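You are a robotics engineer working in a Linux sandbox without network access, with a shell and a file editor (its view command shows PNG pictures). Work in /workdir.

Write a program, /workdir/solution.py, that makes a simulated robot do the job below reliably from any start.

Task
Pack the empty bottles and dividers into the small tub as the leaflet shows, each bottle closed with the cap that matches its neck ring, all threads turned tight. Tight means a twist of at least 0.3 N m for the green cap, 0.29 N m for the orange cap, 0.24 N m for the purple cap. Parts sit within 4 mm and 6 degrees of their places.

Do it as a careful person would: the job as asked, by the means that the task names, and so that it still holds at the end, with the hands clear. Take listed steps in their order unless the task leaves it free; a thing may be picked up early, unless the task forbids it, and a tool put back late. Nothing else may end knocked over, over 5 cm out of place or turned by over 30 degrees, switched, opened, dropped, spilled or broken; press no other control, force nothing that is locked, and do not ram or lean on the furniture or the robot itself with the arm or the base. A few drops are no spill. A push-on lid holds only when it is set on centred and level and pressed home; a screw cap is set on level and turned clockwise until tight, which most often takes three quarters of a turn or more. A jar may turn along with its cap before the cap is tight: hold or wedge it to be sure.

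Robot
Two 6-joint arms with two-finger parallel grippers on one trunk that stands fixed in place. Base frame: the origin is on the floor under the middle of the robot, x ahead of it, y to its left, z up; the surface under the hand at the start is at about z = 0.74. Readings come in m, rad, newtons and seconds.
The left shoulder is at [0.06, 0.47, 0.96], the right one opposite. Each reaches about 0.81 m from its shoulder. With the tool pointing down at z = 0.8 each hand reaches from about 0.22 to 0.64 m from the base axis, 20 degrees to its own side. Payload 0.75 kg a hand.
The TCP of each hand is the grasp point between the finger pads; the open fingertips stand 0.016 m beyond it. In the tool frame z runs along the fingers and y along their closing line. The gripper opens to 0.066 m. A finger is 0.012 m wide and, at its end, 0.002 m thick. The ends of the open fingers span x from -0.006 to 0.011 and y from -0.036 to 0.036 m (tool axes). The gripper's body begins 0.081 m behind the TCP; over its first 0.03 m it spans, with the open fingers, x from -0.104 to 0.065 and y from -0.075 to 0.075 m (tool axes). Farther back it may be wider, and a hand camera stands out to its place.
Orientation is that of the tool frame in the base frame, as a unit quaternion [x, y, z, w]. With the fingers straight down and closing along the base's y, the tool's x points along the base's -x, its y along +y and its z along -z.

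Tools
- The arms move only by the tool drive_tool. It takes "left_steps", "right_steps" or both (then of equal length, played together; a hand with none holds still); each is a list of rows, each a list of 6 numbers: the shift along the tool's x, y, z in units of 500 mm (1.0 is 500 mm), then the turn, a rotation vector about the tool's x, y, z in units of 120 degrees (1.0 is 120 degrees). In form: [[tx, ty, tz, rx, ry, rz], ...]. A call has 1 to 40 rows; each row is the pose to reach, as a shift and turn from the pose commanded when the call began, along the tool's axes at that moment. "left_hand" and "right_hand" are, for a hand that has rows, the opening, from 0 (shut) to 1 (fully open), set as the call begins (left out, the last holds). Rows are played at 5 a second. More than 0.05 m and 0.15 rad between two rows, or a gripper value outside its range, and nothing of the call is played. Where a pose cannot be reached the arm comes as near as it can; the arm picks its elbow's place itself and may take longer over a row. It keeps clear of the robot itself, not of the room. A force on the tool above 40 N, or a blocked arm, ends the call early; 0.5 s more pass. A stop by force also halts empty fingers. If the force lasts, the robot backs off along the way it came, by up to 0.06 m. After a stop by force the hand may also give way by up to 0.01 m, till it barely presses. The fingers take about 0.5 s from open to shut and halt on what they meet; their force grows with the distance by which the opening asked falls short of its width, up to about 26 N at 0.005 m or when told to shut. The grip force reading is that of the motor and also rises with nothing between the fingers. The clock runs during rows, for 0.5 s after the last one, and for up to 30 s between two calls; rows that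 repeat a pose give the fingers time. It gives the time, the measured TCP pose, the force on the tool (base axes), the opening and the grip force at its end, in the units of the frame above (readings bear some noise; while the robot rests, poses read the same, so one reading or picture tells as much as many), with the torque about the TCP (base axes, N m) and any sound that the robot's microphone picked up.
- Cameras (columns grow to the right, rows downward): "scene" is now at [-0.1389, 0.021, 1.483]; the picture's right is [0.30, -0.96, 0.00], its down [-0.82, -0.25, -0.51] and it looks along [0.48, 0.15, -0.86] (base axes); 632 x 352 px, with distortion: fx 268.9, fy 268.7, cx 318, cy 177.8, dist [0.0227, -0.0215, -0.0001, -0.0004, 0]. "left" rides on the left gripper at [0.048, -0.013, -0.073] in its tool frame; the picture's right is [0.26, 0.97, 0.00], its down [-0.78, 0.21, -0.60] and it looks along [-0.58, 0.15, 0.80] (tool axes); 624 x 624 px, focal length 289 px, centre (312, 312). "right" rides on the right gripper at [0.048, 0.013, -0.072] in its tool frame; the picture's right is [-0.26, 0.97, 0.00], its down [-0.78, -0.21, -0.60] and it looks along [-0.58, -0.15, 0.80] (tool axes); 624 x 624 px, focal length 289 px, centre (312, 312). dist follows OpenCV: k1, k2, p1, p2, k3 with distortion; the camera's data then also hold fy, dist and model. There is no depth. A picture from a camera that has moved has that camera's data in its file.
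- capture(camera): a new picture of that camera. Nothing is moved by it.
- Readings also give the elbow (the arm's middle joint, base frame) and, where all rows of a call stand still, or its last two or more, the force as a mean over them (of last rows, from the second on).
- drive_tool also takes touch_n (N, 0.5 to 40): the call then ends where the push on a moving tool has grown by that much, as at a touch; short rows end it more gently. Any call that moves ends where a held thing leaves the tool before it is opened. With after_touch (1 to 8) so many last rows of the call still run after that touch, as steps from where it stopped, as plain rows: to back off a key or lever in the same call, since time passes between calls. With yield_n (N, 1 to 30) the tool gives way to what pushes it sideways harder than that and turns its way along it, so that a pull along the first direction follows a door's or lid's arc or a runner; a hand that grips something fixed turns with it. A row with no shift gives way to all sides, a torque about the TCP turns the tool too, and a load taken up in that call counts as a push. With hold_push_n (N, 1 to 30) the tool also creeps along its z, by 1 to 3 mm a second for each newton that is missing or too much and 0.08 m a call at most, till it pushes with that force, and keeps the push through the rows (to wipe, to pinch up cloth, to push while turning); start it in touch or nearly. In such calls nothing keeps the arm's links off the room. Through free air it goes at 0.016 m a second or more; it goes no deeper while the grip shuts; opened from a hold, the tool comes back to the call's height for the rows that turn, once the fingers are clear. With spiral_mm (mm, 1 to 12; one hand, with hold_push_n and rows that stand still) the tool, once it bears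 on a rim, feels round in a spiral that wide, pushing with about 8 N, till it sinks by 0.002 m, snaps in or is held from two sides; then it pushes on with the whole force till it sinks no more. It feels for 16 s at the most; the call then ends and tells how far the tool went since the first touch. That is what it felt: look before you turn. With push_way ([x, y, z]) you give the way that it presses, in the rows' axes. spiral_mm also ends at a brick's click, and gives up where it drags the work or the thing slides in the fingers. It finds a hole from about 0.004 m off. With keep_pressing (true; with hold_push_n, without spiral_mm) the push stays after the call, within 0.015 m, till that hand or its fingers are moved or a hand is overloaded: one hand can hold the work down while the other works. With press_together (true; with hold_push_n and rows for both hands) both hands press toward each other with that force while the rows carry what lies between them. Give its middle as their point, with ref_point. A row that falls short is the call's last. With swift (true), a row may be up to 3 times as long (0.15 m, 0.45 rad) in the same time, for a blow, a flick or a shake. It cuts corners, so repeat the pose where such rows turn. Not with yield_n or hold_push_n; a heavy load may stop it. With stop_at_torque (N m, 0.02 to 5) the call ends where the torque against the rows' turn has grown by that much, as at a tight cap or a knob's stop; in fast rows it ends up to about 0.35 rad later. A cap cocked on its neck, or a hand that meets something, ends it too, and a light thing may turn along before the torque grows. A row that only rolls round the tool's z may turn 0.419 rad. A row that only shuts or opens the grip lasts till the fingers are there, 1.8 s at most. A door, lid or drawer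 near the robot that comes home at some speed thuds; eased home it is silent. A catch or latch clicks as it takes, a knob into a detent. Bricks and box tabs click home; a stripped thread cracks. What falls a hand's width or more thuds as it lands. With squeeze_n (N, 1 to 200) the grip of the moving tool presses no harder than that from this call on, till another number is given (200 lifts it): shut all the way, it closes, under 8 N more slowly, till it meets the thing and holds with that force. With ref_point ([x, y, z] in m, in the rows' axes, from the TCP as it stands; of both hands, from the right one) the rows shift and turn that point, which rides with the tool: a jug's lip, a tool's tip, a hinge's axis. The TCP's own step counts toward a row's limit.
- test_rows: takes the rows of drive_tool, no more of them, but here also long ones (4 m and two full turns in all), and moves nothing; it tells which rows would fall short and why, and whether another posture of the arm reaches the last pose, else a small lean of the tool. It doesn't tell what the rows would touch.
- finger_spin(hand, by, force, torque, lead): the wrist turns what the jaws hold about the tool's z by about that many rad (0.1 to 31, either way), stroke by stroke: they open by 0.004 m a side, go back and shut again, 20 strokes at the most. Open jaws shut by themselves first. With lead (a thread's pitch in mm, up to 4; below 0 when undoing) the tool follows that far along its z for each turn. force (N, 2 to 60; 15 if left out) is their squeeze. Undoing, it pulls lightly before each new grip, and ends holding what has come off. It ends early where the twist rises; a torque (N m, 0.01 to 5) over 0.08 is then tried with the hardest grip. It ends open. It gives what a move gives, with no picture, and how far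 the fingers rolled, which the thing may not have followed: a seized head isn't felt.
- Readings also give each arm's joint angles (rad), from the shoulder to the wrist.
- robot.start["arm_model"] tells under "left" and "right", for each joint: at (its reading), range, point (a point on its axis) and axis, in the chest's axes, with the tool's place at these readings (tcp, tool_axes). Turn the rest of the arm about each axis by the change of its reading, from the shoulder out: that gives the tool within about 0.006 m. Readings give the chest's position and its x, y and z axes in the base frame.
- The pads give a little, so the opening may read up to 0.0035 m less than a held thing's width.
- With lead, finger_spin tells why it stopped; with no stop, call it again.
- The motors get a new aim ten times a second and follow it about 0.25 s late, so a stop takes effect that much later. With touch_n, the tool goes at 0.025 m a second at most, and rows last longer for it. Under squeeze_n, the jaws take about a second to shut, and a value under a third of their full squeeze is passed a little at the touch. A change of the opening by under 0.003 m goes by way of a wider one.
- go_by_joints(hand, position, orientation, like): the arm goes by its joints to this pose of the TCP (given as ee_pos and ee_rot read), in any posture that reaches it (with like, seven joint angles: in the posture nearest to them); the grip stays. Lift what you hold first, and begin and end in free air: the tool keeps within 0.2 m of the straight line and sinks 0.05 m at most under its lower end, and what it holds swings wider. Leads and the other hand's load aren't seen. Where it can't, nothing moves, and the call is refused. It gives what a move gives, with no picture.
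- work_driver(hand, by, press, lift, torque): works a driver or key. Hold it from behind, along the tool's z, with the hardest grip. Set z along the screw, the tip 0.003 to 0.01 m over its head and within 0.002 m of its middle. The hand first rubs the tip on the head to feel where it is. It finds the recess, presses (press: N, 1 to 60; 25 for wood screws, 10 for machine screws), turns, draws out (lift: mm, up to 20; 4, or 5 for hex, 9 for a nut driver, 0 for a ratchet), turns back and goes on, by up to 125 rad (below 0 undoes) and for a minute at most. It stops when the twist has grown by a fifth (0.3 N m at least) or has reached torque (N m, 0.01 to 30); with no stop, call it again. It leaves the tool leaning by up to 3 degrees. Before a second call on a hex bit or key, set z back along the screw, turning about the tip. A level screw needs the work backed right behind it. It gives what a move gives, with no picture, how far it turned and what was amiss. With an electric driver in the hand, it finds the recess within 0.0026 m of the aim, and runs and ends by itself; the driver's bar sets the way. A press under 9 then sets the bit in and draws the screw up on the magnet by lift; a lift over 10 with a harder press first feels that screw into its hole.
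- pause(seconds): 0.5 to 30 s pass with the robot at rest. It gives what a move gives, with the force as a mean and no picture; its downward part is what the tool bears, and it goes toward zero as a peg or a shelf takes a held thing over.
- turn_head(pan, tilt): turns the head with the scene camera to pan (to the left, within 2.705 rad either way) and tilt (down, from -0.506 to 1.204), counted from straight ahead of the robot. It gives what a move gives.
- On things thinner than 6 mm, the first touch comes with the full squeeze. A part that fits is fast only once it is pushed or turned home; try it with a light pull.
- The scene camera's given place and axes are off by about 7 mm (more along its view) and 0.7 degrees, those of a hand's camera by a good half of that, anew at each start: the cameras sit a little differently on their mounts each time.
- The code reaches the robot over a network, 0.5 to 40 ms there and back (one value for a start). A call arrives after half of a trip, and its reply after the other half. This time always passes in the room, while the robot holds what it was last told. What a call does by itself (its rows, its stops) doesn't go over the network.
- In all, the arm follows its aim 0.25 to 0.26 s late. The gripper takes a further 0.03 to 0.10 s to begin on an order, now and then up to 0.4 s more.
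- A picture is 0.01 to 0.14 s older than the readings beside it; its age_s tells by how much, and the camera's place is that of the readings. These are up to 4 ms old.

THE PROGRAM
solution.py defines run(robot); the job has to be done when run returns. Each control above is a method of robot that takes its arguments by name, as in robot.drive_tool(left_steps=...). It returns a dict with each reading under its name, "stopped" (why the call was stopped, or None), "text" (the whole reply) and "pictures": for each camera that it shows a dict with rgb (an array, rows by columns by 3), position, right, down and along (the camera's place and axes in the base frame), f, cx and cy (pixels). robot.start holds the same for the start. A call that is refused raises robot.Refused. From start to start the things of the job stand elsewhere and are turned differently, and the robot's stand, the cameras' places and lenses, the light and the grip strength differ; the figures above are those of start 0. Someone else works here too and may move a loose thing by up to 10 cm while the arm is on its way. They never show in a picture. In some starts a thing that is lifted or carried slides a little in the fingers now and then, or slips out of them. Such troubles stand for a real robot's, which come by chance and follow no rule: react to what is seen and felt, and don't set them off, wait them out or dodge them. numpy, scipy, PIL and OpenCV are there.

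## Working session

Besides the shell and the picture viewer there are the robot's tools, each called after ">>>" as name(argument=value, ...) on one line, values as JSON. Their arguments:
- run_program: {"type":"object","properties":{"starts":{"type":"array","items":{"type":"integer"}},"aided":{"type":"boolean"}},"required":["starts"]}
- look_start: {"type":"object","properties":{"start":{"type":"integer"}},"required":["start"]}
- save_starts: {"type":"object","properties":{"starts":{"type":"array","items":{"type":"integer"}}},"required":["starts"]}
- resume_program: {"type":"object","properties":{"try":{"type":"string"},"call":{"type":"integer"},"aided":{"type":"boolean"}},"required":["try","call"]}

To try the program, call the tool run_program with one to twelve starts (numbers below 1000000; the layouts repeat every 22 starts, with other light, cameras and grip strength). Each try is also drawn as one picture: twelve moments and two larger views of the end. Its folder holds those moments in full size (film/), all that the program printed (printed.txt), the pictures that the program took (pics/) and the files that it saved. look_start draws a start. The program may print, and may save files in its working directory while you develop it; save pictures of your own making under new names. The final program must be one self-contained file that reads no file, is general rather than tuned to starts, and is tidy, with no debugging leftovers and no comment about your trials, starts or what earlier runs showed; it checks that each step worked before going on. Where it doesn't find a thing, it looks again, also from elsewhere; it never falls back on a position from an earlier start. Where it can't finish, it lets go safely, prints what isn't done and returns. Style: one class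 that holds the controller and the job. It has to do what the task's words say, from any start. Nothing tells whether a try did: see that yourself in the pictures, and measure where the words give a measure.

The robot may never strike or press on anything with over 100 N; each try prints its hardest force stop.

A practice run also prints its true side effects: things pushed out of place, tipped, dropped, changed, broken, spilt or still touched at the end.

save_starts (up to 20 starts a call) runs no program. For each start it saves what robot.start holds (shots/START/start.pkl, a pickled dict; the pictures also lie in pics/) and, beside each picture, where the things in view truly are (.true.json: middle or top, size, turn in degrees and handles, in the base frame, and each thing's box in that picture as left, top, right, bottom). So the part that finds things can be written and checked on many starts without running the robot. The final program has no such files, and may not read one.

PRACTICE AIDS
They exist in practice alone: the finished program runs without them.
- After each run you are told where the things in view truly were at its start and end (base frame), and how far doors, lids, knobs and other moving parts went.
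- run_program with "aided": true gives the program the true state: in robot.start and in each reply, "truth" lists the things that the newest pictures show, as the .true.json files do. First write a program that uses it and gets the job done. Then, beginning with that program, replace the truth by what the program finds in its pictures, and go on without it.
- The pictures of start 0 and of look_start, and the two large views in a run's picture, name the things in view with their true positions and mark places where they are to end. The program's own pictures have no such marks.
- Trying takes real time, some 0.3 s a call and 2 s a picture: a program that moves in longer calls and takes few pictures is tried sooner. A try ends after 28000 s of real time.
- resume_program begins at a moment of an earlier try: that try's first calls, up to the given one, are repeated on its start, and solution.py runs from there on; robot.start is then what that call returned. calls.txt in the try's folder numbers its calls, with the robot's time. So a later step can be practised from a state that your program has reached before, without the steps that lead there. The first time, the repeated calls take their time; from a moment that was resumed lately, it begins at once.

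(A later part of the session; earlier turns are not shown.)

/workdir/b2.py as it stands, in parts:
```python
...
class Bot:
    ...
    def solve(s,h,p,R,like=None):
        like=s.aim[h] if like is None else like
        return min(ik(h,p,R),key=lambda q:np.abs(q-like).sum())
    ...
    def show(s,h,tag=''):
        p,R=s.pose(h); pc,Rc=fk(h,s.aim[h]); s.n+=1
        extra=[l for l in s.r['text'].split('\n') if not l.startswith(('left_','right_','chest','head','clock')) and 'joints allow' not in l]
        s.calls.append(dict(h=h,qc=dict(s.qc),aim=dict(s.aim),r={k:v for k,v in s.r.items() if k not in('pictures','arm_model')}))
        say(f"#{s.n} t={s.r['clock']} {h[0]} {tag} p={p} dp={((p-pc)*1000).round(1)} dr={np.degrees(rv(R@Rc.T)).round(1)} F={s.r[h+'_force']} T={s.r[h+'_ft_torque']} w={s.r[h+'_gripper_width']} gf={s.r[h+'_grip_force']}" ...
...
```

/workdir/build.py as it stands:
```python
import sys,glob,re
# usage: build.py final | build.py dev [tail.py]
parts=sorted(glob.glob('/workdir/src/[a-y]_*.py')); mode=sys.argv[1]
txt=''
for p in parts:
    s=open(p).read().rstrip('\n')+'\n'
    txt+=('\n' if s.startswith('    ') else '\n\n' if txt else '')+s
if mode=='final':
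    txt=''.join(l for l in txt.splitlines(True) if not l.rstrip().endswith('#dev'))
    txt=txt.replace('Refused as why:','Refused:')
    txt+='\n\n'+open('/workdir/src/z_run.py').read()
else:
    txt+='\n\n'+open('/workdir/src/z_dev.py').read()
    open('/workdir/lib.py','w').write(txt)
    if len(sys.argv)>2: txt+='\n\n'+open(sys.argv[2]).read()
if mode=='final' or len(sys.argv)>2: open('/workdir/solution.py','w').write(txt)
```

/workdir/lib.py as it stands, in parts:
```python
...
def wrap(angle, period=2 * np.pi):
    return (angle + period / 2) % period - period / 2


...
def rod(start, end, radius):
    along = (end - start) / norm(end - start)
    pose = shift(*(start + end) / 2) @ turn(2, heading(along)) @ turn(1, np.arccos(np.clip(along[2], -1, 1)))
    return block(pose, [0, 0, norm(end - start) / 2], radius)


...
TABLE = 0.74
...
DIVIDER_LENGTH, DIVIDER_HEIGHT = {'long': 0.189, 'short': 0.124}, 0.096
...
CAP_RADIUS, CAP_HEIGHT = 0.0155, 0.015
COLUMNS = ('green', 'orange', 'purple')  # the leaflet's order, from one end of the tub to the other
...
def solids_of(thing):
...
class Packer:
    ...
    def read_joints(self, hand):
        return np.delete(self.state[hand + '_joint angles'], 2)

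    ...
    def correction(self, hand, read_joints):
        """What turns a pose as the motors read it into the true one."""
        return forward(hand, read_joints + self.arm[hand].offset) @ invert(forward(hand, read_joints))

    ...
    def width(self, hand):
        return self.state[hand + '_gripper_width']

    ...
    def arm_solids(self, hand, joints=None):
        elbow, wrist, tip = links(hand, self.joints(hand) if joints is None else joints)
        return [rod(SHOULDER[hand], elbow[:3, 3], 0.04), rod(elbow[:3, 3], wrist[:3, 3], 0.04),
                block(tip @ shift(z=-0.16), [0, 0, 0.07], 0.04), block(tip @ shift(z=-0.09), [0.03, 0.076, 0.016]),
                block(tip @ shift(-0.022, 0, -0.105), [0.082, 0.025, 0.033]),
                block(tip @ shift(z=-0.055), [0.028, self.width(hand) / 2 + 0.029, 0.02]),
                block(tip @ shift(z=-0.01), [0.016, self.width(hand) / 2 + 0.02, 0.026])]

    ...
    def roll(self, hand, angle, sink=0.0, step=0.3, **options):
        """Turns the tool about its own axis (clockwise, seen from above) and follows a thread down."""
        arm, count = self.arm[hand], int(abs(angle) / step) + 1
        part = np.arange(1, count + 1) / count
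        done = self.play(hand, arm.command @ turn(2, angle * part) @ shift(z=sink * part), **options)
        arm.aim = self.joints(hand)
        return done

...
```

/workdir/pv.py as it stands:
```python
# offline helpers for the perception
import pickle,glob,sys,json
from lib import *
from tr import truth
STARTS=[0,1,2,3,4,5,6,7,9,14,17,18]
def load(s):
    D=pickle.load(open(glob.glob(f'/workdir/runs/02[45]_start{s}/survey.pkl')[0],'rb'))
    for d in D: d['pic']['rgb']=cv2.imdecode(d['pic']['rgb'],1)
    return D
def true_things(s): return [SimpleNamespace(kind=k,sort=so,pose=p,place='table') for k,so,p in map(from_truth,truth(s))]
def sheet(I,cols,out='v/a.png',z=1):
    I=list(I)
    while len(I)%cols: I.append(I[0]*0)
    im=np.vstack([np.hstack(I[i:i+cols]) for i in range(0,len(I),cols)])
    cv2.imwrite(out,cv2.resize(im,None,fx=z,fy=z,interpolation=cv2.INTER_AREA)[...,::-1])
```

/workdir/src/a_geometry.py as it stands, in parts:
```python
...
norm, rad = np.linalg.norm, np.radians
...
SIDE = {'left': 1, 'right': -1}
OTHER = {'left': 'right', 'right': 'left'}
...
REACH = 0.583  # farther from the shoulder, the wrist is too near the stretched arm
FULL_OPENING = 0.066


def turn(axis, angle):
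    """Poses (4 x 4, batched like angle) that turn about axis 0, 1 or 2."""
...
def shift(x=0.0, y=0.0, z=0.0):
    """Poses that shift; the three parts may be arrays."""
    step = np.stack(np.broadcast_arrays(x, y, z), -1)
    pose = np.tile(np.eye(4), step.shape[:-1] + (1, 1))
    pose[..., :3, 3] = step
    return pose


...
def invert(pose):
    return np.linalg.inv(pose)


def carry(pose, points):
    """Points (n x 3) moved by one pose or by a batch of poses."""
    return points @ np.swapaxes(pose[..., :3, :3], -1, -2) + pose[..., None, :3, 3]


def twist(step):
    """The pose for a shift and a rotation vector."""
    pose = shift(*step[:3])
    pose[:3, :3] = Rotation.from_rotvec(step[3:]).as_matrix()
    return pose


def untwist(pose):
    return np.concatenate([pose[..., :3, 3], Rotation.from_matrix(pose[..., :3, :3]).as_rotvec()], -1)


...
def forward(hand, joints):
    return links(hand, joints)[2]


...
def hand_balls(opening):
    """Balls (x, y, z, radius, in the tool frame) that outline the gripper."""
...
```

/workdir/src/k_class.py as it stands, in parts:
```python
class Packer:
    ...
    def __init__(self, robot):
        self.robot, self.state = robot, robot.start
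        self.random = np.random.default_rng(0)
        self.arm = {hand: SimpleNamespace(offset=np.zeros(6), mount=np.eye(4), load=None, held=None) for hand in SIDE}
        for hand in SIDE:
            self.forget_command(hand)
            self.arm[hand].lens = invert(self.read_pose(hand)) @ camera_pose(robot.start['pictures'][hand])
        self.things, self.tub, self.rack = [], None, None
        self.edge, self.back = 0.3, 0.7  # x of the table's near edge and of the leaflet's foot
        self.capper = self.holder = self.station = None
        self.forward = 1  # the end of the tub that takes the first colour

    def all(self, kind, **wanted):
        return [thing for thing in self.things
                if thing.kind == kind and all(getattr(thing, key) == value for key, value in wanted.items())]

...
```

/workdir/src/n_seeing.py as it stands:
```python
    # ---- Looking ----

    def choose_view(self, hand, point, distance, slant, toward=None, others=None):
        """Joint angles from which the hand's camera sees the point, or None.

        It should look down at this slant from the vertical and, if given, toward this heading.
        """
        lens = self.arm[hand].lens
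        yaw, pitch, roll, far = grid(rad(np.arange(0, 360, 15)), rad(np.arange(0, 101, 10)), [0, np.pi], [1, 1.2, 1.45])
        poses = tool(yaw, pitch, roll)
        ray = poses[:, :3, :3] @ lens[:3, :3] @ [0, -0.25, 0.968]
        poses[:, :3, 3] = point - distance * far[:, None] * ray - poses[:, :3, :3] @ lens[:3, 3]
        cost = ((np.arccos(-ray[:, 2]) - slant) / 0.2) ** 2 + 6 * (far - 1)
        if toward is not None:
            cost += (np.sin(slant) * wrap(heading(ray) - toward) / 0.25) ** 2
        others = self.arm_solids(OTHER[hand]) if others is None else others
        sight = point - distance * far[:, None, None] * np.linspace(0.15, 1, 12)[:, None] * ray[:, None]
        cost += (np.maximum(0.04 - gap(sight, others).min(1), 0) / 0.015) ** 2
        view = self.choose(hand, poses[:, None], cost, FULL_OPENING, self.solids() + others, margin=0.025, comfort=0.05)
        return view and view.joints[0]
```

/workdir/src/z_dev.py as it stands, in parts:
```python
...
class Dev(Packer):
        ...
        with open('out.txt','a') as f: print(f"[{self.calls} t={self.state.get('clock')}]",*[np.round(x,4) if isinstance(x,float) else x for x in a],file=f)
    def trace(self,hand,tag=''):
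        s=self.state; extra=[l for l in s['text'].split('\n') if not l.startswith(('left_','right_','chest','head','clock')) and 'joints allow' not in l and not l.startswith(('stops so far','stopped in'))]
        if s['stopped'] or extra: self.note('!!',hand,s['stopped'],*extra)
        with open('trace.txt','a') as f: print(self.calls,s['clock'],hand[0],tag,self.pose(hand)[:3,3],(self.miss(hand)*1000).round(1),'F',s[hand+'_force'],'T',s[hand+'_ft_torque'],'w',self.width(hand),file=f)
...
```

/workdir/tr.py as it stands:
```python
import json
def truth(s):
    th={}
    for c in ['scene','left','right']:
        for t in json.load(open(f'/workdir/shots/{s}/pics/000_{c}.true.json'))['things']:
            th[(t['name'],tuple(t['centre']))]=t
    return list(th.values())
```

```bash
cd /workdir; cat > src/c_pictures.py <<'E'
# ---- Pictures ----
TINTS = {  # hue and its spread in degrees, and the saturation that counts in full
    'green': (80, 25, 0.4), 'orange': (20, 16, 0.5), 'purple': (280, 28, 0.4), 'blue': (228, 20, 0.5),
    'maroon': (350, 22, 0.3), 'pink': (325, 30, 0.14), 'olive': (110, 55, 0.14)}
LABELS = {'green': ('olive', -0.046, 0.027), 'orange': ('maroon', -0.05, 0.026), 'purple': ('pink', -0.018, 0.034)}
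STEP = 0.0005  # between the samples across an edge


def camera_pose(picture):
    pose = shift(*picture['position'])
    pose[:3, :3] = Rotation.from_matrix(np.array([picture[key] for key in ('right', 'down', 'along')]).T).as_matrix()
    return pose


def unit(vectors):
    return vectors / np.maximum(norm(vectors, axis=-1, keepdims=True), 1e-9)


def project(picture, points):
    local = (points - picture.pose[:3, 3]) @ picture.pose[:3, :3]
    return local[..., :2] / np.maximum(local[..., 2:], 1e-3) * picture.focal + picture.centre


def sample(image, pixels):
    """The image at pixels (rows x columns x 2), zero outside of it."""
    return cv2.remap(image, np.clip(pixels, -9, 9999).astype(np.float32), None, cv2.INTER_LINEAR)


def colours_at(picture, points):
    return sample(picture.rgb, project(picture, points)).astype(np.float32) * picture.gain


def chroma(colours):
    """Hue and saturation as one complex number."""
    red, green, blue = np.moveaxis(colours, -1, 0)
    return (red - (green + blue) / 2 + 0.866j * (green - blue)) / ((red + green + blue) / 3 + 10)


def tint(chromas, name):
    """How much of the named colour there is, from 0 to 1."""
    hue, spread, full = TINTS[name]
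    return np.minimum(abs(chromas) / full, 1) * np.exp(-(np.angle(chromas * np.exp(-1j * rad(hue))) / rad(spread)) ** 4)


def hidden(eye, points, solids):
    """Which of the points lie behind one of the solids, taken as boxes."""
    behind = np.zeros(len(points), bool)
    for to_local, half, radius in solids:
        start, size = carry(to_local, eye[None]), half + [0.9 * radius, 0.9 * radius, 0]
        ends = (np.array([-size, size])[:, None] - start) / (carry(to_local, points) - start + 1e-9)
        behind |= np.maximum(ends.min(0).max(1), 0) < np.minimum(ends.max(0).min(1), 0.985)
    return behind


def cap_blobs(picture):
    """Colour, ray (in the camera's frame) and place of all that looks like a cap on the table."""
    colours = cv2.blur(picture.rgb, (3, 3)).astype(np.float32) * picture.gain
    chromas, blobs = chroma(colours), []
    for colour in COLUMNS:
        mask = cv2.morphologyEx((tint(chromas, colour) > 0.6).astype(np.uint8), cv2.MORPH_OPEN, np.ones((3, 3)))
        count, labels, stats, centres = cv2.connectedComponentsWithStats(mask)
        for k in np.flatnonzero(stats[1:, 4] > 120) + 1:
            ray = unit(np.r_[(centres[k] - picture.centre) / picture.focal, 1])
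            way = picture.pose[:3, :3] @ ray
            distance = (picture.pose[2, 3] - TABLE - CAP_HEIGHT / 2) / max(-way[2], 0.01)
            area = CAP_RADIUS * (-np.pi * CAP_RADIUS * way[2] + 2 * CAP_HEIGHT * norm(way[:2]))
            if distance > 0.6 or not 0.7 < stats[k, 4] * ray[2] ** 3 * (distance / picture.focal) ** 2 / area < 1.35:
                continue
            blob = (labels == k).astype(np.uint8)
            around = (cv2.dilate(blob, np.ones((13, 13))) > cv2.dilate(blob, np.ones((7, 7))))
            if picture.free[around].all() and np.percentile(abs(chromas[around]), 80) < 0.16:
                blobs.append((colour, ray, picture.pose[:3, 3] + distance * way))
    return blobs
E
python3 - <<'E'
p='/workdir/src/n_seeing.py'; s=open(p).read()
s=s.replace('''    # ---- Looking ----
''','''    # ---- Looking ----

    def snap(self, hand):
        """A picture from the hand's camera, with what stands in its way."""
        shot, arm = self.robot.capture(camera=hand)['pictures'][hand], self.arm[hand]
        picture = SimpleNamespace(
            hand=hand, rgb=shot['rgb'], focal=shot['f'], centre=np.array([shot['cx'], shot['cy']]) - 0.5, gain=arm.gain,
            given=camera_pose(shot), joints=self.read_joints(hand), other_arm=self.arm_solids(OTHER[hand]))
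        picture.pose = self.camera(picture)
        free = np.zeros(picture.rgb.shape[:2], np.uint8)
        free[2:-2, 2:-2] = 1
        for finger in np.split(hand_balls(self.width(hand))[:90, :3], 2):
            pixels = project(picture, carry(self.pose(hand), finger[finger[:, 2] > -0.06]))
            cv2.fillConvexPoly(free, cv2.convexHull(np.clip(pixels, -9999, 9999).astype(np.int32)), 0)
        picture.free = cv2.erode(free, np.ones((9, 9)))
        self.keep(picture)  #dev
        return picture

    def camera(self, picture):
        return self.correction(picture.hand, picture.joints) @ picture.given @ self.arm[picture.hand].mount

    def adjust(self, sights, spreads, calibrate=False, rounds=(3, 2, 1, 1)):
        """Moves things and cameras till the sights fit; spreads lists how far each thing (and in which way) may be off.

        A sight tells, for points of a thing, the planes through the camera in which they were seen.
        """
        things, pictures = ([*{id(item): item for item in (getattr(sight, key) for sight in sights)}.values()]
                            for key in ('thing', 'picture'))
        row = {id(item): 6 * k for k, item in enumerate(things + pictures)}
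        arms = {hand: 6 * len(row) + 12 * k for k, hand in enumerate(SIDE)}
        scale = np.concatenate([spreads(thing) for thing in things] + [CAMERA_SPREAD] * len(pictures)
                               + [ARM_SPREAD * calibrate] * 2)
        values, starts = np.zeros(len(scale)), [thing.pose for thing in things]
        for hand, k in arms.items():
            values[k:k + 12] = np.r_[self.arm[hand].offset, untwist(self.arm[hand].mount)]
        for picture in pictures:
            picture.pose = self.camera(picture)
        for slack in rounds:
            matrix, pull = np.zeros((len(scale),) * 2), np.zeros(len(scale))
            effects = {id(picture): calibrate and self.arm_effect(picture) for picture in pictures}
            for sight in sights:
                to_camera = invert(sight.picture.pose) @ sight.thing.pose
                points, normals = carry(to_camera, sight.points), sight.planes @ to_camera[:3, :3]
                error = (points * sight.planes).sum(1)
                camera = -np.c_[sight.planes, np.cross(points, sight.planes)]
                slopes = np.c_[normals, np.cross(sight.points, normals), camera,
                               camera @ effects[id(sight.picture)] if calibrate else np.zeros((len(error), 12))]
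                blur = 0.0004 + 0.002 * norm(points, axis=1)
                weights = sight.weights / (blur ** 2 + (error / slack) ** 2)
                index = np.r_[row[id(sight.thing)] + np.arange(6), row[id(sight.picture)] + np.arange(6),
                              arms[sight.picture.hand] + np.arange(12)]
                matrix[np.ix_(index, index)] += slopes.T @ (weights[:, None] * slopes)
                pull[index] -= slopes.T @ (weights * error)
            values += scale * np.linalg.solve(scale[:, None] * matrix * scale + np.eye(len(scale)),
                                              scale * pull - values / np.where(scale > 0, scale, 1))
            for hand, k in arms.items():
                self.arm[hand].offset, self.arm[hand].mount = values[k:k + 6].copy(), twist(values[k + 6:k + 12])
            for thing, start in zip(things, starts):
                thing.pose = start @ twist(values[row[id(thing)]:][:6])
            for picture in pictures:
                picture.pose = self.camera(picture) @ twist(values[row[id(picture)]:][:6])

    def arm_effect(self, picture):
        """How the camera moves, in its own frame, with the arm's joint offsets and with its mount."""
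        joints = picture.joints + self.arm[picture.hand].offset
        moves = forward(picture.hand, joints + 1e-5 * np.eye(6)) @ invert(forward(picture.hand, joints))
        return np.c_[untwist(invert(picture.pose) @ moves @ picture.pose).T / 1e-5, np.eye(6)]

    def calibrate(self, pictures):
        """Finds the joints' offsets and the cameras' mounts from the caps, which most pictures show."""
        for radius in (0.07, 0.025):
            blobs, sights = [(picture, *blob) for picture in pictures for blob in cap_blobs(picture)], []
            for colour in COLUMNS * 2:
                places = np.array([blob[3] for blob in blobs if blob[1] == colour]).reshape(-1, 3)
                if len(places) < 3:
                    continue
                near = places[(norm(places[:, None] - places, axis=-1) < radius).sum(1).argmax()]
                cap = SimpleNamespace(kind='cap', sort=colour, pose=shift(*near))
                seen = [blob[1] == colour and norm(blob[3] - near) < radius for blob in blobs]
                sights += [SimpleNamespace(picture=picture, thing=cap, points=np.zeros((2, 3)), weights=np.ones(2),
                                           planes=unit(np.cross(ray, [X, Y])))
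                           for picture, _, ray, _ in itertools.compress(blobs, seen)]
                blobs = [blob for blob, used in zip(blobs, seen) if not used]
            self.adjust(sights, lambda cap: [0.05, 0.05, 0, 0, 0, 0], True, (30, 20, 10, 5, 3, 3))
            for picture in pictures:
                picture.pose = self.camera(picture)
        return sights  #dev

    def balance(self, pictures):
        """Sets each camera's colour gains so that the table is grey."""
        points = np.stack(np.meshgrid(np.arange(0.32, 0.66, 0.01), np.arange(-0.5, 0.5, 0.01), TABLE), -1)[:, :, 0]
        for hand in SIDE:
            colours = np.vstack([colours_at(picture, points)[sample(picture.free, project(picture, points)) > 0]
                                 for picture in pictures if picture.hand == hand]) + 1
            self.arm[hand].gain /= np.median(colours / colours.mean(1, keepdims=True), 0)
''')
open(p,'w').write(s)
p='/workdir/src/k_class.py'; s=open(p).read()
s=s.replace("self.arm = {hand: SimpleNamespace(offset=np.zeros(6), mount=np.eye(4), load=None, held=None) for hand in SIDE}","self.arm = {hand: SimpleNamespace(offset=np.zeros(6), mount=np.eye(4), gain=np.ones(3, np.float32),\n                                          load=None, held=None) for hand in SIDE}")
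open(p,'w').write(s)
p='/workdir/src/a_geometry.py'; s=open(p).read()
s=s.replace("FULL_OPENING = 0.066\n","""FULL_OPENING = 0.066
ARM_SPREAD = np.repeat([0.025, 0.025, 0.004, 0.006], 3)  # how far joint readings and camera mounts may be off
CAMERA_SPREAD = np.repeat([0.001, 0.004], 3)  # and what then remains unknown of a camera's pose
""")
open(p,'w').write(s)
p='/workdir/src/z_dev.py'; s=open(p).read()
s=s.replace("    def trace(self","    def keep(self,picture): pass\n    def trace(self")
open(p,'w').write(s)
E
cat >> pv.py <<'E'
class Replay:
    Refused=Exception
    def __init__(r,s): r.start=pickle.load(open(f'/workdir/shots/{s}/start.pkl','rb'))
    def capture(r,camera): return dict(pictures={camera:r.pic})
class Quiet(Dev):
    def note(self,*a):
        if self.verbose: print(*a)
    verbose=False
def survey_of(s):
    b=Quiet(Replay(s)); P=[]
    for d in load(s)[1:]:
        b.state=d['state']; b.robot.pic=d['pic']; P.append(b.snap(d['cam']))
    return b,P
E
cat > g2.py <<'E'
from pv import *
for s in STARTS:
    t0=time.time(); b,P=survey_of(s); b.balance(P); S=b.calibrate(P); T=true_things(s)
    caps={id(x.thing):x.thing for x in S}.values()
    e=[min((c.pose[:2,3]-t.pose[:2,3] for t in T if t.kind=='cap' and t.sort==c.sort),key=norm)*1000 for c in caps]
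    print(s,len(S),[sum(x.thing is c for x in S) for c in caps],'mean',np.mean(e,0).round(1),'max',np.abs(e).max().round(1),round(time.time()-t0,1),*[f'\n   {np.degrees(b.arm[h].offset).round(1)} {(untwist(b.arm[h].mount)*1000).round(1)}' for h in SIDE if s in(0,9)])
    pickle.dump((b.arm,),open(f'v/cal{s}.pkl','wb'))
    if s==4:
        I=[]
        for p in P[::3]:
            im=p.rgb.copy(); cv2.drawContours(im,cv2.findContours(p.free,1,1)[0],-1,(255,255,0),1)
            for x in S:
                if x.picture is p: cv2.circle(im,project(p,x.thing.pose[:3,3]).round().astype(int),3,(255,0,0),-1)
            I.append(im)
        sheet(I,4,z=0.6)
E
python3 build.py dev; OMP_NUM_THREADS=1 python3 g2.py
```

```text
0 39 [8, 10, 7, 6, 5, 3] mean [ 2.4 -2.1] max 4.8 5.3 
   [ 0.3  0.3 -0.5  0.4 -1.2 -0.7] [-3.6  0.3  4.6 -3.9 -0.5  1. ] 
   [ 0.1 -0.2  0.3 -0.9 -0.3  3. ] [-2.   0.1 -4.2  0.9 -5.4  0. ]
1 35 [10, 7, 4, 7, 4, 3] mean [-0.1 -4.8] max 6.2 5.4
2 43 [9, 9, 8, 6, 6, 5] mean [ 0.6 -2.4] max 3.4 5.4
3 37 [9, 8, 5, 8, 7] mean [1.  0.1] max 4.5 6.0
4 40 [9, 7, 7, 7, 6, 4] mean [1.2 3.5] max 10.6 5.6
5 42 [8, 7, 8, 8, 6, 5] mean [-1.4 -4.2] max 5.1 5.5
6 38 [8, 6, 7, 8, 5, 4] mean [-3.  -0.6] max 9.3 5.5
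7 36 [8, 7, 4, 8, 6, 3] mean [2.6 2.3] max 5.6 4.8
9 40 [6, 10, 8, 5, 6, 5] mean [-2.7 -2.2] max 4.2 6.3 
   [ 0.9  0.1 -0.  -1.3 -0.1 -2. ] [ 1.  -2.8  0.1  0.8  1.1  3.2] 
   [-0.3  0.1  0.2  0.1  1.1  2.1] [ 2.  -3.2 -0.   2.7 -0.3  2.2]
14 43 [9, 7, 7, 8, 6, 6] mean [7.2 0.8] max 9.7 5.8
17 38 [7, 12, 7, 5, 4, 3] mean [-0.7  0.6] max 4.6 5.8
18 41 [9, 11, 7, 7, 3, 4] mean [-1.   3.2] max 4.7 6.3
```

View /workdir/v/a.png

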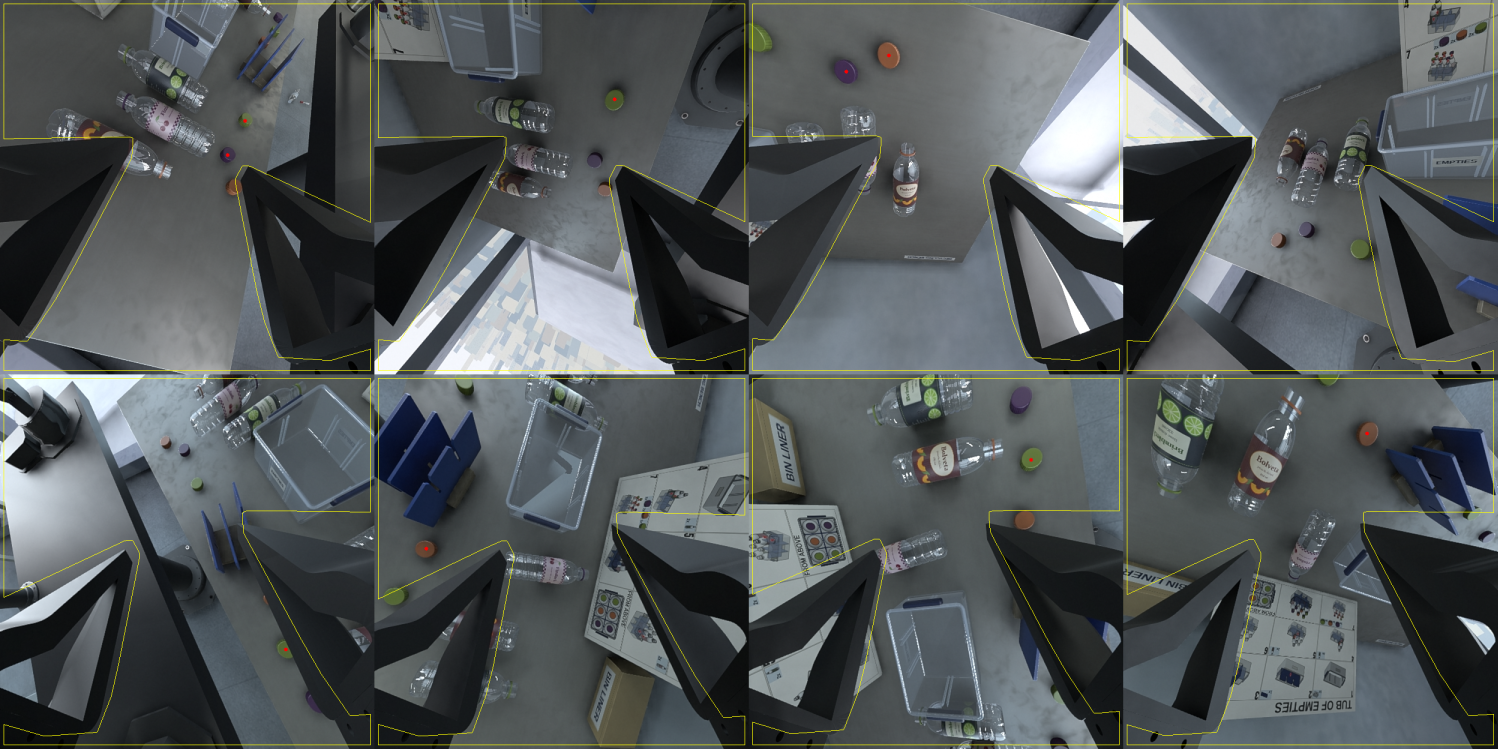

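```bash
cd /workdir; cat > g3.py <<'E'
from pv import *
St={}
for s in STARTS:
    b,P=survey_of(s); b.balance(P); S=b.calibrate(P); T=true_things(s)
    for x in S: x.thing.pose=shift(*min((t.pose[:3,3] for t in T if t.kind=='cap' and t.sort==x.thing.sort),key=lambda p:norm(p-x.thing.pose[:3,3])))
    b.adjust(S,lambda c:np.zeros(6),True,(10,5,3,3)); pickle.dump(b.arm,open(f'v/cal{s}.pkl','wb'))
    for p in P:
        p.pose=b.camera(p); eye=p.pose[:3,3]
        for t in T:
            if norm(t.pose[:3,3]-eye)>0.42: continue
            def add(name,pts):
                W=carry(t.pose,np.array(pts,float)); ok=(sample(p.free,project(p,W[None]))[0]>0)&~hidden(eye,W,[x for o in T if o is not t for x in solids_of(o)])
                if ok.mean()>0.9: St.setdefault(name,[]).append(colours_at(p,W[None])[0])
            if t.kind=='cap': add('cap '+t.sort,[[x,y,0] for x in(-.005,.005) for y in(-.005,.005)])
            if t.kind=='divider': add('divider',[[x,0,0.02] for x in(-.045,-.015,.015,.045)])
            if t.kind=='bottle':
                _,a,c=LABELS[t.sort]; add('label '+t.sort,[[x,y,z] for x in np.linspace(a+.012,c-.012,6) for y in(-.015,0,.015) for z in (-.01,.01)])
            if t.kind=='tub':
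                for sg in(1,-1):
                    W=carry(t.pose,np.array([[[sg*x,y,0.082] for x in np.linspace(.098,.115,12)] for y in(-.02,0,.02)]))
                    if sample(p.free,project(p,W)).all():
                        c=colours_at(p,W); St.setdefault('handle',[]).append(c[range(3),abs(chroma(c)).argmax(1)])
            if t.kind=='bottle':
                W=carry(t.pose,np.array([[[x,y,0.012] for x in np.linspace(.07,.092,30)] for y in(-.005,0,.005)]))
                if sample(p.free,project(p,W)).all():
                    c=colours_at(p,W); St.setdefault('ring '+t.sort,[]).append(c[range(3),abs(chroma(c)).argmax(1)])
im=np.full((700,1400,3),255,np.uint8)
for k,v in sorted(St.items()):
    c=np.vstack(v); z=chroma(c); m=np.angle(np.median(z.real)+1j*np.median(z.imag)); d=np.degrees(m+wrap(np.angle(z)-m))%360
    print(k,len(v),'hue',(np.degrees(m)+np.percentile(np.degrees(wrap(np.angle(z)-m)),[5,25,50,75,95])).round()%360,'sat',np.percentile(abs(z),[5,25,50,75,95]).round(2),'val',np.percentile(c.mean(1),[5,25,50,75,95]).round())
    off=700*k.startswith('label'); col={'green':(0,160,0),'orange':(255,120,0),'purple':(160,0,160)}.get(k.split()[-1],(0,0,255))
    for q in z[::1+len(z)//1500]: cv2.circle(im,(int(350+off+q.real*300),int(350-q.imag*300)),2 if 'ring' in k or 'handle' in k else 1,col,1 if 'ring' in k or 'handle' in k else -1)
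for o in(350,1050):
    for r in(30,60,90,150): cv2.circle(im,(o,350),r,(0,0,0))
sheet([im],1,z=0.8)
E
OMP_NUM_THREADS=1 python3 g3.py
```

```text
cap green 152 hue [72. 73. 74. 75. 78.] sat [0.23 0.42 0.5  0.53 0.56] val [ 59.  70.  79.  86. 106.]
cap orange 136 hue [14. 17. 18. 19. 20.] sat [0.31 0.51 0.59 0.64 0.68] val [ 55.  73.  87. 103. 125.]
cap purple 147 hue [273. 278. 280. 281. 284.] sat [0.17 0.28 0.33 0.37 0.4 ] val [46. 54. 62. 71. 94.]
divider 215 hue [223. 225. 227. 229. 233.] sat [0.24 0.46 0.57 0.67 0.81] val [22. 34. 44. 62. 90.]
handle 21 hue [220. 224. 226. 227. 230.] sat [0.16 0.25 0.44 0.49 0.52] val [28. 32. 38. 44. 70.]
label green 103 hue [ 57.  77.  88. 163. 218.] sat [0.03 0.06 0.09 0.22 0.35] val [ 38.  66.  99. 135. 189.]
label orange 96 hue [298. 355.  20.  32.  41.] sat [0.05 0.1  0.14 0.24 0.36] val [ 37.  58.  96. 141. 200.]
label purple 116 hue [228. 314. 325. 334. 353.] sat [0.05 0.07 0.09 0.11 0.19] val [ 60.  91. 119. 153. 210.]
ring green 107 hue [73. 75. 77. 79. 84.] sat [0.19 0.27 0.33 0.38 0.45] val [50. 61. 70. 79. 97.]
ring orange 108 hue [ 7. 14. 15. 17. 19.] sat [0.18 0.32 0.4  0.48 0.55] val [ 59.  74.  86. 104. 155.]
ring purple 120 hue [254. 265. 271. 276. 285.] sat [0.12 0.18 0.23 0.28 0.33] val [32. 41. 49. 58. 76.]
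```

View /workdir/v/a.png

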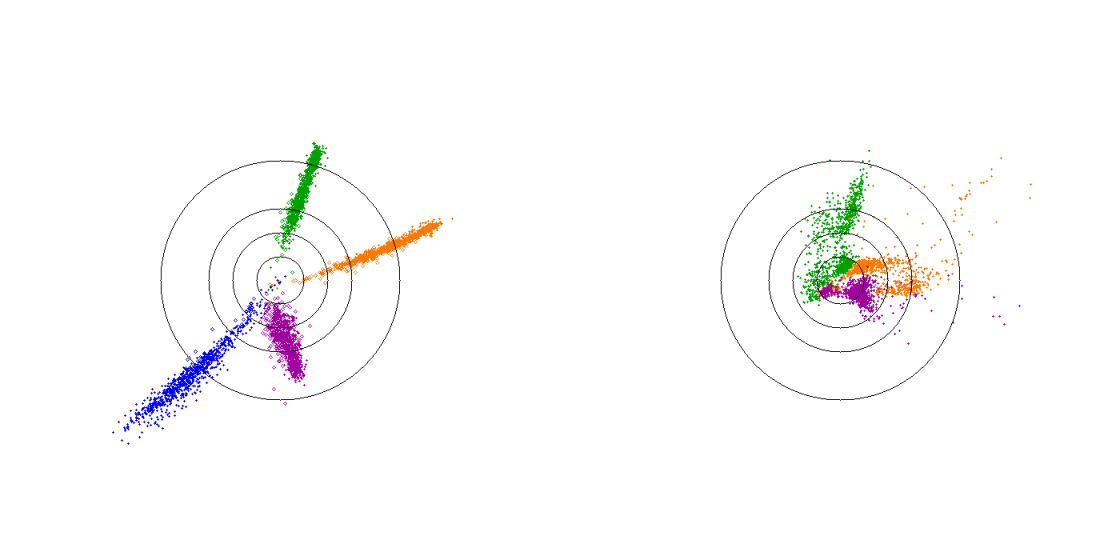

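```bash
cd /workdir; python3 - <<'E'
p='/workdir/src/c_pictures.py'; s=open(p).read()
s=s.replace("""    'green': (80, 25, 0.4), 'orange': (20, 16, 0.5), 'purple': (280, 28, 0.4), 'blue': (228, 20, 0.5),
    'maroon': (350, 22, 0.3), 'pink': (325, 30, 0.14), 'olive': (110, 55, 0.14)}
LABELS = {'green': ('olive', -0.046, 0.027), 'orange': ('maroon', -0.05, 0.026), 'purple': ('pink', -0.018, 0.034)}
STEP = 0.0005  # between the samples across an edge
""","""    'green': (76, 16, 0.3), 'orange': (17, 13, 0.35), 'purple': (276, 22, 0.22), 'blue': (227, 15, 0.35),
    'lime': (110, 65, 0.12), 'peach': (10, 42, 0.16), 'cherry': (325, 28, 0.1)}
LABELS = {'green': ('lime', -0.046, 0.027), 'orange': ('peach', -0.05, 0.026), 'purple': ('cherry', -0.018, 0.034)}
STEP = 0.0005
ACROSS = STEP * np.arange(-36, 37)  # where a picture is sampled across an edge
""")
s+='''

# ---- Outlines ----
def lathe(*profile):
    """Points on circles round the x axis, each given by its x and its radius."""
    angle = np.arange(24) * np.pi / 12
    return np.vstack([np.c_[0 * angle + x, radius * np.cos(angle), radius * np.sin(angle)] for x, radius in profile])


def corners(*half):
    return np.array(list(itertools.product((-1, 1), repeat=3))) * half


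def parts_of(thing):
    """What shows of a thing: points, colour, and the width of the band through them (0 for their convex hull)."""
    if thing.kind == 'tub':
        bend = [np.array([x, y]) * (0.094, 0.0615) + 0.006 * np.array([np.cos(angle), np.sin(angle)])
                for quarter, (x, y) in enumerate(((1, 1), (-1, 1), (-1, -1), (1, -1)))
                for angle in (quarter + np.array([0, 0.5, 1])) * np.pi / 2]
        return [(np.c_[bend, np.full(12, 0.088)], None, 0.006)]
    if thing.kind == 'divider':
        return [(corners(DIVIDER_LENGTH[thing.sort] / 2, 0.002, DIVIDER_HEIGHT / 2), 'blue', 0)]
    if thing.kind == 'cap':
        return [(lathe((-CAP_HEIGHT / 2, CAP_RADIUS), (CAP_HEIGHT / 2, CAP_RADIUS))[:, ::-1], thing.sort, 0)]
    _, low, high = LABELS[thing.sort]
    body = lathe((-0.094, 0.022), (-0.088, 0.027), (0.032, 0.027), (0.045, 0.0245), (0.056, 0.02), (0.065, 0.014))
    return [(lathe((0.0805, 0.0145)), thing.sort, 0.003), (body, None, 0),
            (lathe((low, 0.0273), (high, 0.0273)), None, 0), (lathe((0.068, 0.0125), (0.094, 0.0125)), None, 0)]


def outline(vertices, eye, band):
    """Points along a band or round a hull as seen from the eye, the way along it and the way out across it."""
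    middle = vertices.mean(0)
    if not band:
        local = carry(rod(eye, middle, 0)[0], vertices)
        depth = local[:, 2:] + norm(middle - eye) / 2
        vertices = vertices[cv2.convexHull((local[:, :2] / np.maximum(depth, 0.005)).astype(np.float32), returnPoints=False)[:, 0]]
    sides = np.roll(vertices, -1, 0) - vertices
    ends = np.cumsum(norm(sides, axis=1))
    places = np.linspace(0, ends[-1], int(np.clip(ends[-1] / 0.006, 24, 90)), endpoint=False) + 0.001
    k = np.searchsorted(ends, places)
    along = unit(sides[k])
    points = vertices[k] + sides[k] - (ends[k] - places)[:, None] * along
    out = unit(np.cross(along, points - eye))
    return points, along, out * np.sign(((points - middle) * out).sum(1))[:, None]


def edge_strength(colours, colour, width):
    """For rows of colours across an edge or a band: how much each sample looks like it, from 0 to 1."""
    def at(values, offset, blur):
        values = ndimage.gaussian_filter1d(values, blur / STEP, axis=1, mode='nearest')
        return values[:, np.clip(np.arange(len(ACROSS)) + round(offset / STEP), 0, len(ACROSS) - 1)]

    light = np.log(colours + 25)
    if width:
        amount = tint(chroma(colours), colour) if colour else 5 * light.mean(-1)
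        middle, (inner, outer) = at(amount, 0, width / 4), (at(amount, side * 0.9 * width, width / 4) for side in (-1, 1))
        rise = np.maximum(middle - (inner + outer) / 2 - 0.25 * abs(inner - outer), 0)
        return rise / (rise + 0.4)
    step = norm(at(light, STEP, STEP) - at(light, -STEP, STEP), axis=-1)
    step /= step + 0.15
    if colour is None:
        return 0.6 * step
    amount = tint(chroma(colours), colour)
    return step * np.clip(1.5 * (at(amount, -0.0015, STEP) - at(amount, 0.0015, STEP)), 0, 1)


def trace_edges(thing, picture, solids):
    """Samples the picture across those edges of the thing that it should show."""
    eye, found = (invert(thing.pose) @ picture.pose)[:3, 3], []
    for vertices, colour, width in parts_of(thing):
        points, along, out = outline(vertices, eye, width)
        world = carry(thing.pose, points)
        seen = sample(picture.free, project(picture, world[None]))[0] > 0
        seen[seen] = ~hidden(picture.pose[:3, 3], world[seen], solids + picture.other_arm)
        if seen.any():
            rows = carry(thing.pose, points[seen, None] + ACROSS[:, None] * out[seen, None])
            colours = sum(colours_at(picture, rows + offset * (along[seen] @ thing.pose[:3, :3].T)[:, None])
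                          for offset in (-0.001, 0, 0.001)) / 3
            strength = edge_strength(colours, colour, width) * sample(picture.free, project(picture, rows))
            found.append((points[seen], out[seen], strength, np.full(seen.sum(), colour is not None)))
    if found:
        points, out, strength, tinted = map(np.concatenate, zip(*found))
        return SimpleNamespace(thing=thing, picture=picture, points=points, out=out, strength=strength, tinted=tinted)


def best_shift(traces, spread, random):
    """The move of the thing, within about this spread, that lays its edges on the strongest ones in the pictures."""
    slopes = np.vstack([np.c_[trace.out, np.cross(trace.points, trace.out)] for trace in traces]) * spread / STEP
    strength, rows = np.vstack([trace.strength for trace in traces]), np.arange(len(slopes))
    leaders, scatter = np.zeros((1, 6)), 1.0
    for blur, count in ((4, 900), (3, 400), (2, 300), (1.5, 200)):
        table = np.pad(ndimage.gaussian_filter1d(strength, blur, axis=1, mode='constant'), ((0, 0), (1, 1)))
        moves = np.vstack([leaders, leaders[random.integers(len(leaders), size=count)] + random.normal(0, scatter, (count, 6))])
        moves *= np.asarray(spread) > 0
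        columns = np.clip(moves @ slopes.T + len(ACROSS) / 2 + 1, 0, len(ACROSS) + 1).astype(int)
        score = table[rows, columns].mean(1) * np.exp(-0.012 * (moves ** 2).sum(1))
        leaders, scatter = moves[np.argsort(-score)[:10]], scatter * 0.4
    return twist(leaders[0] * spread)


def sight_of(trace, reach):
    """Takes the strongest edge near each of the traced points as seen."""
    strength = trace.strength
    k = np.clip((strength * np.exp(-0.5 * (ACROSS / reach) ** 2)).argmax(1), 2, len(ACROSS) - 3)
    rows = np.arange(len(k))
    k += np.array([strength[rows, k + j] for j in (-1, 0, 1)]).argmax(0) - 1
    before, peak, after = (strength[rows, k + j] for j in (-1, 0, 1))
    offset = ACROSS[k] + STEP * np.clip(0.5 * (after - before) / np.maximum(2 * peak - before - after, 1e-6), -0.5, 0.5)
    to_camera = invert(trace.picture.pose) @ trace.thing.pose
    rays, out = unit(carry(to_camera, trace.points + offset[:, None] * trace.out)), trace.out @ to_camera[:3, :3].T
    trace.planes = unit(out - (out * rays).sum(1, keepdims=True) * rays)
    trace.weights, trace.match = np.where(peak > 0.15, peak, 0), (peak > 0.2) & (abs(offset) < 0.0015)
    trace.offset = offset  #dev
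    return trace
'''
open(p,'w').write(s)
E
cat >> pv.py <<'E'
def calibrated(s):
    b,P=survey_of(s); A=pickle.load(open(f'v/cal{s}.pkl','rb'))
    for h in SIDE: b.arm[h].offset=A[h].offset; b.arm[h].mount=A[h].mount; b.arm[h].gain[:]=A[h].gain
    for p in P: p.pose=b.camera(p)
    return b,P
def draw(p,sights,z=1,box=None):
    im=cv2.convertScaleAbs(p.rgb,alpha=1.4); x0,y0,w=box or (0,0,624)
    im=cv2.resize(im[y0:y0+w,x0:x0+w],None,fx=z,fy=z,interpolation=cv2.INTER_CUBIC)
    for x in sights:
        if x.picture is p:
            for u,m in zip(project(p,carry(x.thing.pose,x.points)),x.match): cv2.circle(im,(((u-[x0,y0]+0.5)*z-0.5)*8).astype(int),8,(255,255,0) if m else (255,0,0),-1,cv2.LINE_AA,3)
    return im
E
cat > g4.py <<'E'
from pv import *
I=[]
for s in (4,18):
    b,P=calibrated(s)
    for z in (0.767,0.828):
        G=np.stack(np.meshgrid(np.arange(0.9,0.15,-0.002),np.arange(0.66,-0.66,-0.002),z,indexing='ij'),-1)[:,:,0]
        A=0;W=0;E=0
        for p in P:
            d=G-p.pose[:3,3]; r=norm(d,axis=-1); w=sample(p.free,project(p,G))*(d[...,2]/r)**4/r**2; c=colours_at(p,G); l=np.log(c.mean(-1)+25)
            w=cv2.erode(w,np.ones((5,5)))
            A=A+w[...,None]*c; W=W+w
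            e=np.clip(5*(cv2.GaussianBlur(l,(0,0),0.8)-cv2.GaussianBlur(l,(0,0),2.5)),0,0.6) if z>0.8 else np.clip(8*np.sqrt(cv2.GaussianBlur((l-cv2.GaussianBlur(l,(0,0),2))**2,(0,0),1.5)),0,1)
            E=E+w*e
        I+=[np.clip(1.5*A/(W[...,None]+1e-6),0,255).astype(np.uint8),np.repeat(np.clip(E/(W+1e-6)*(600 if z>0.8 else 255),0,255).astype(np.uint8)[...,None],3,2)]
sheet(I,2)
E
python3 build.py dev; OMP_NUM_THREADS=1 python3 g4.py
```

```text
(no output)
```

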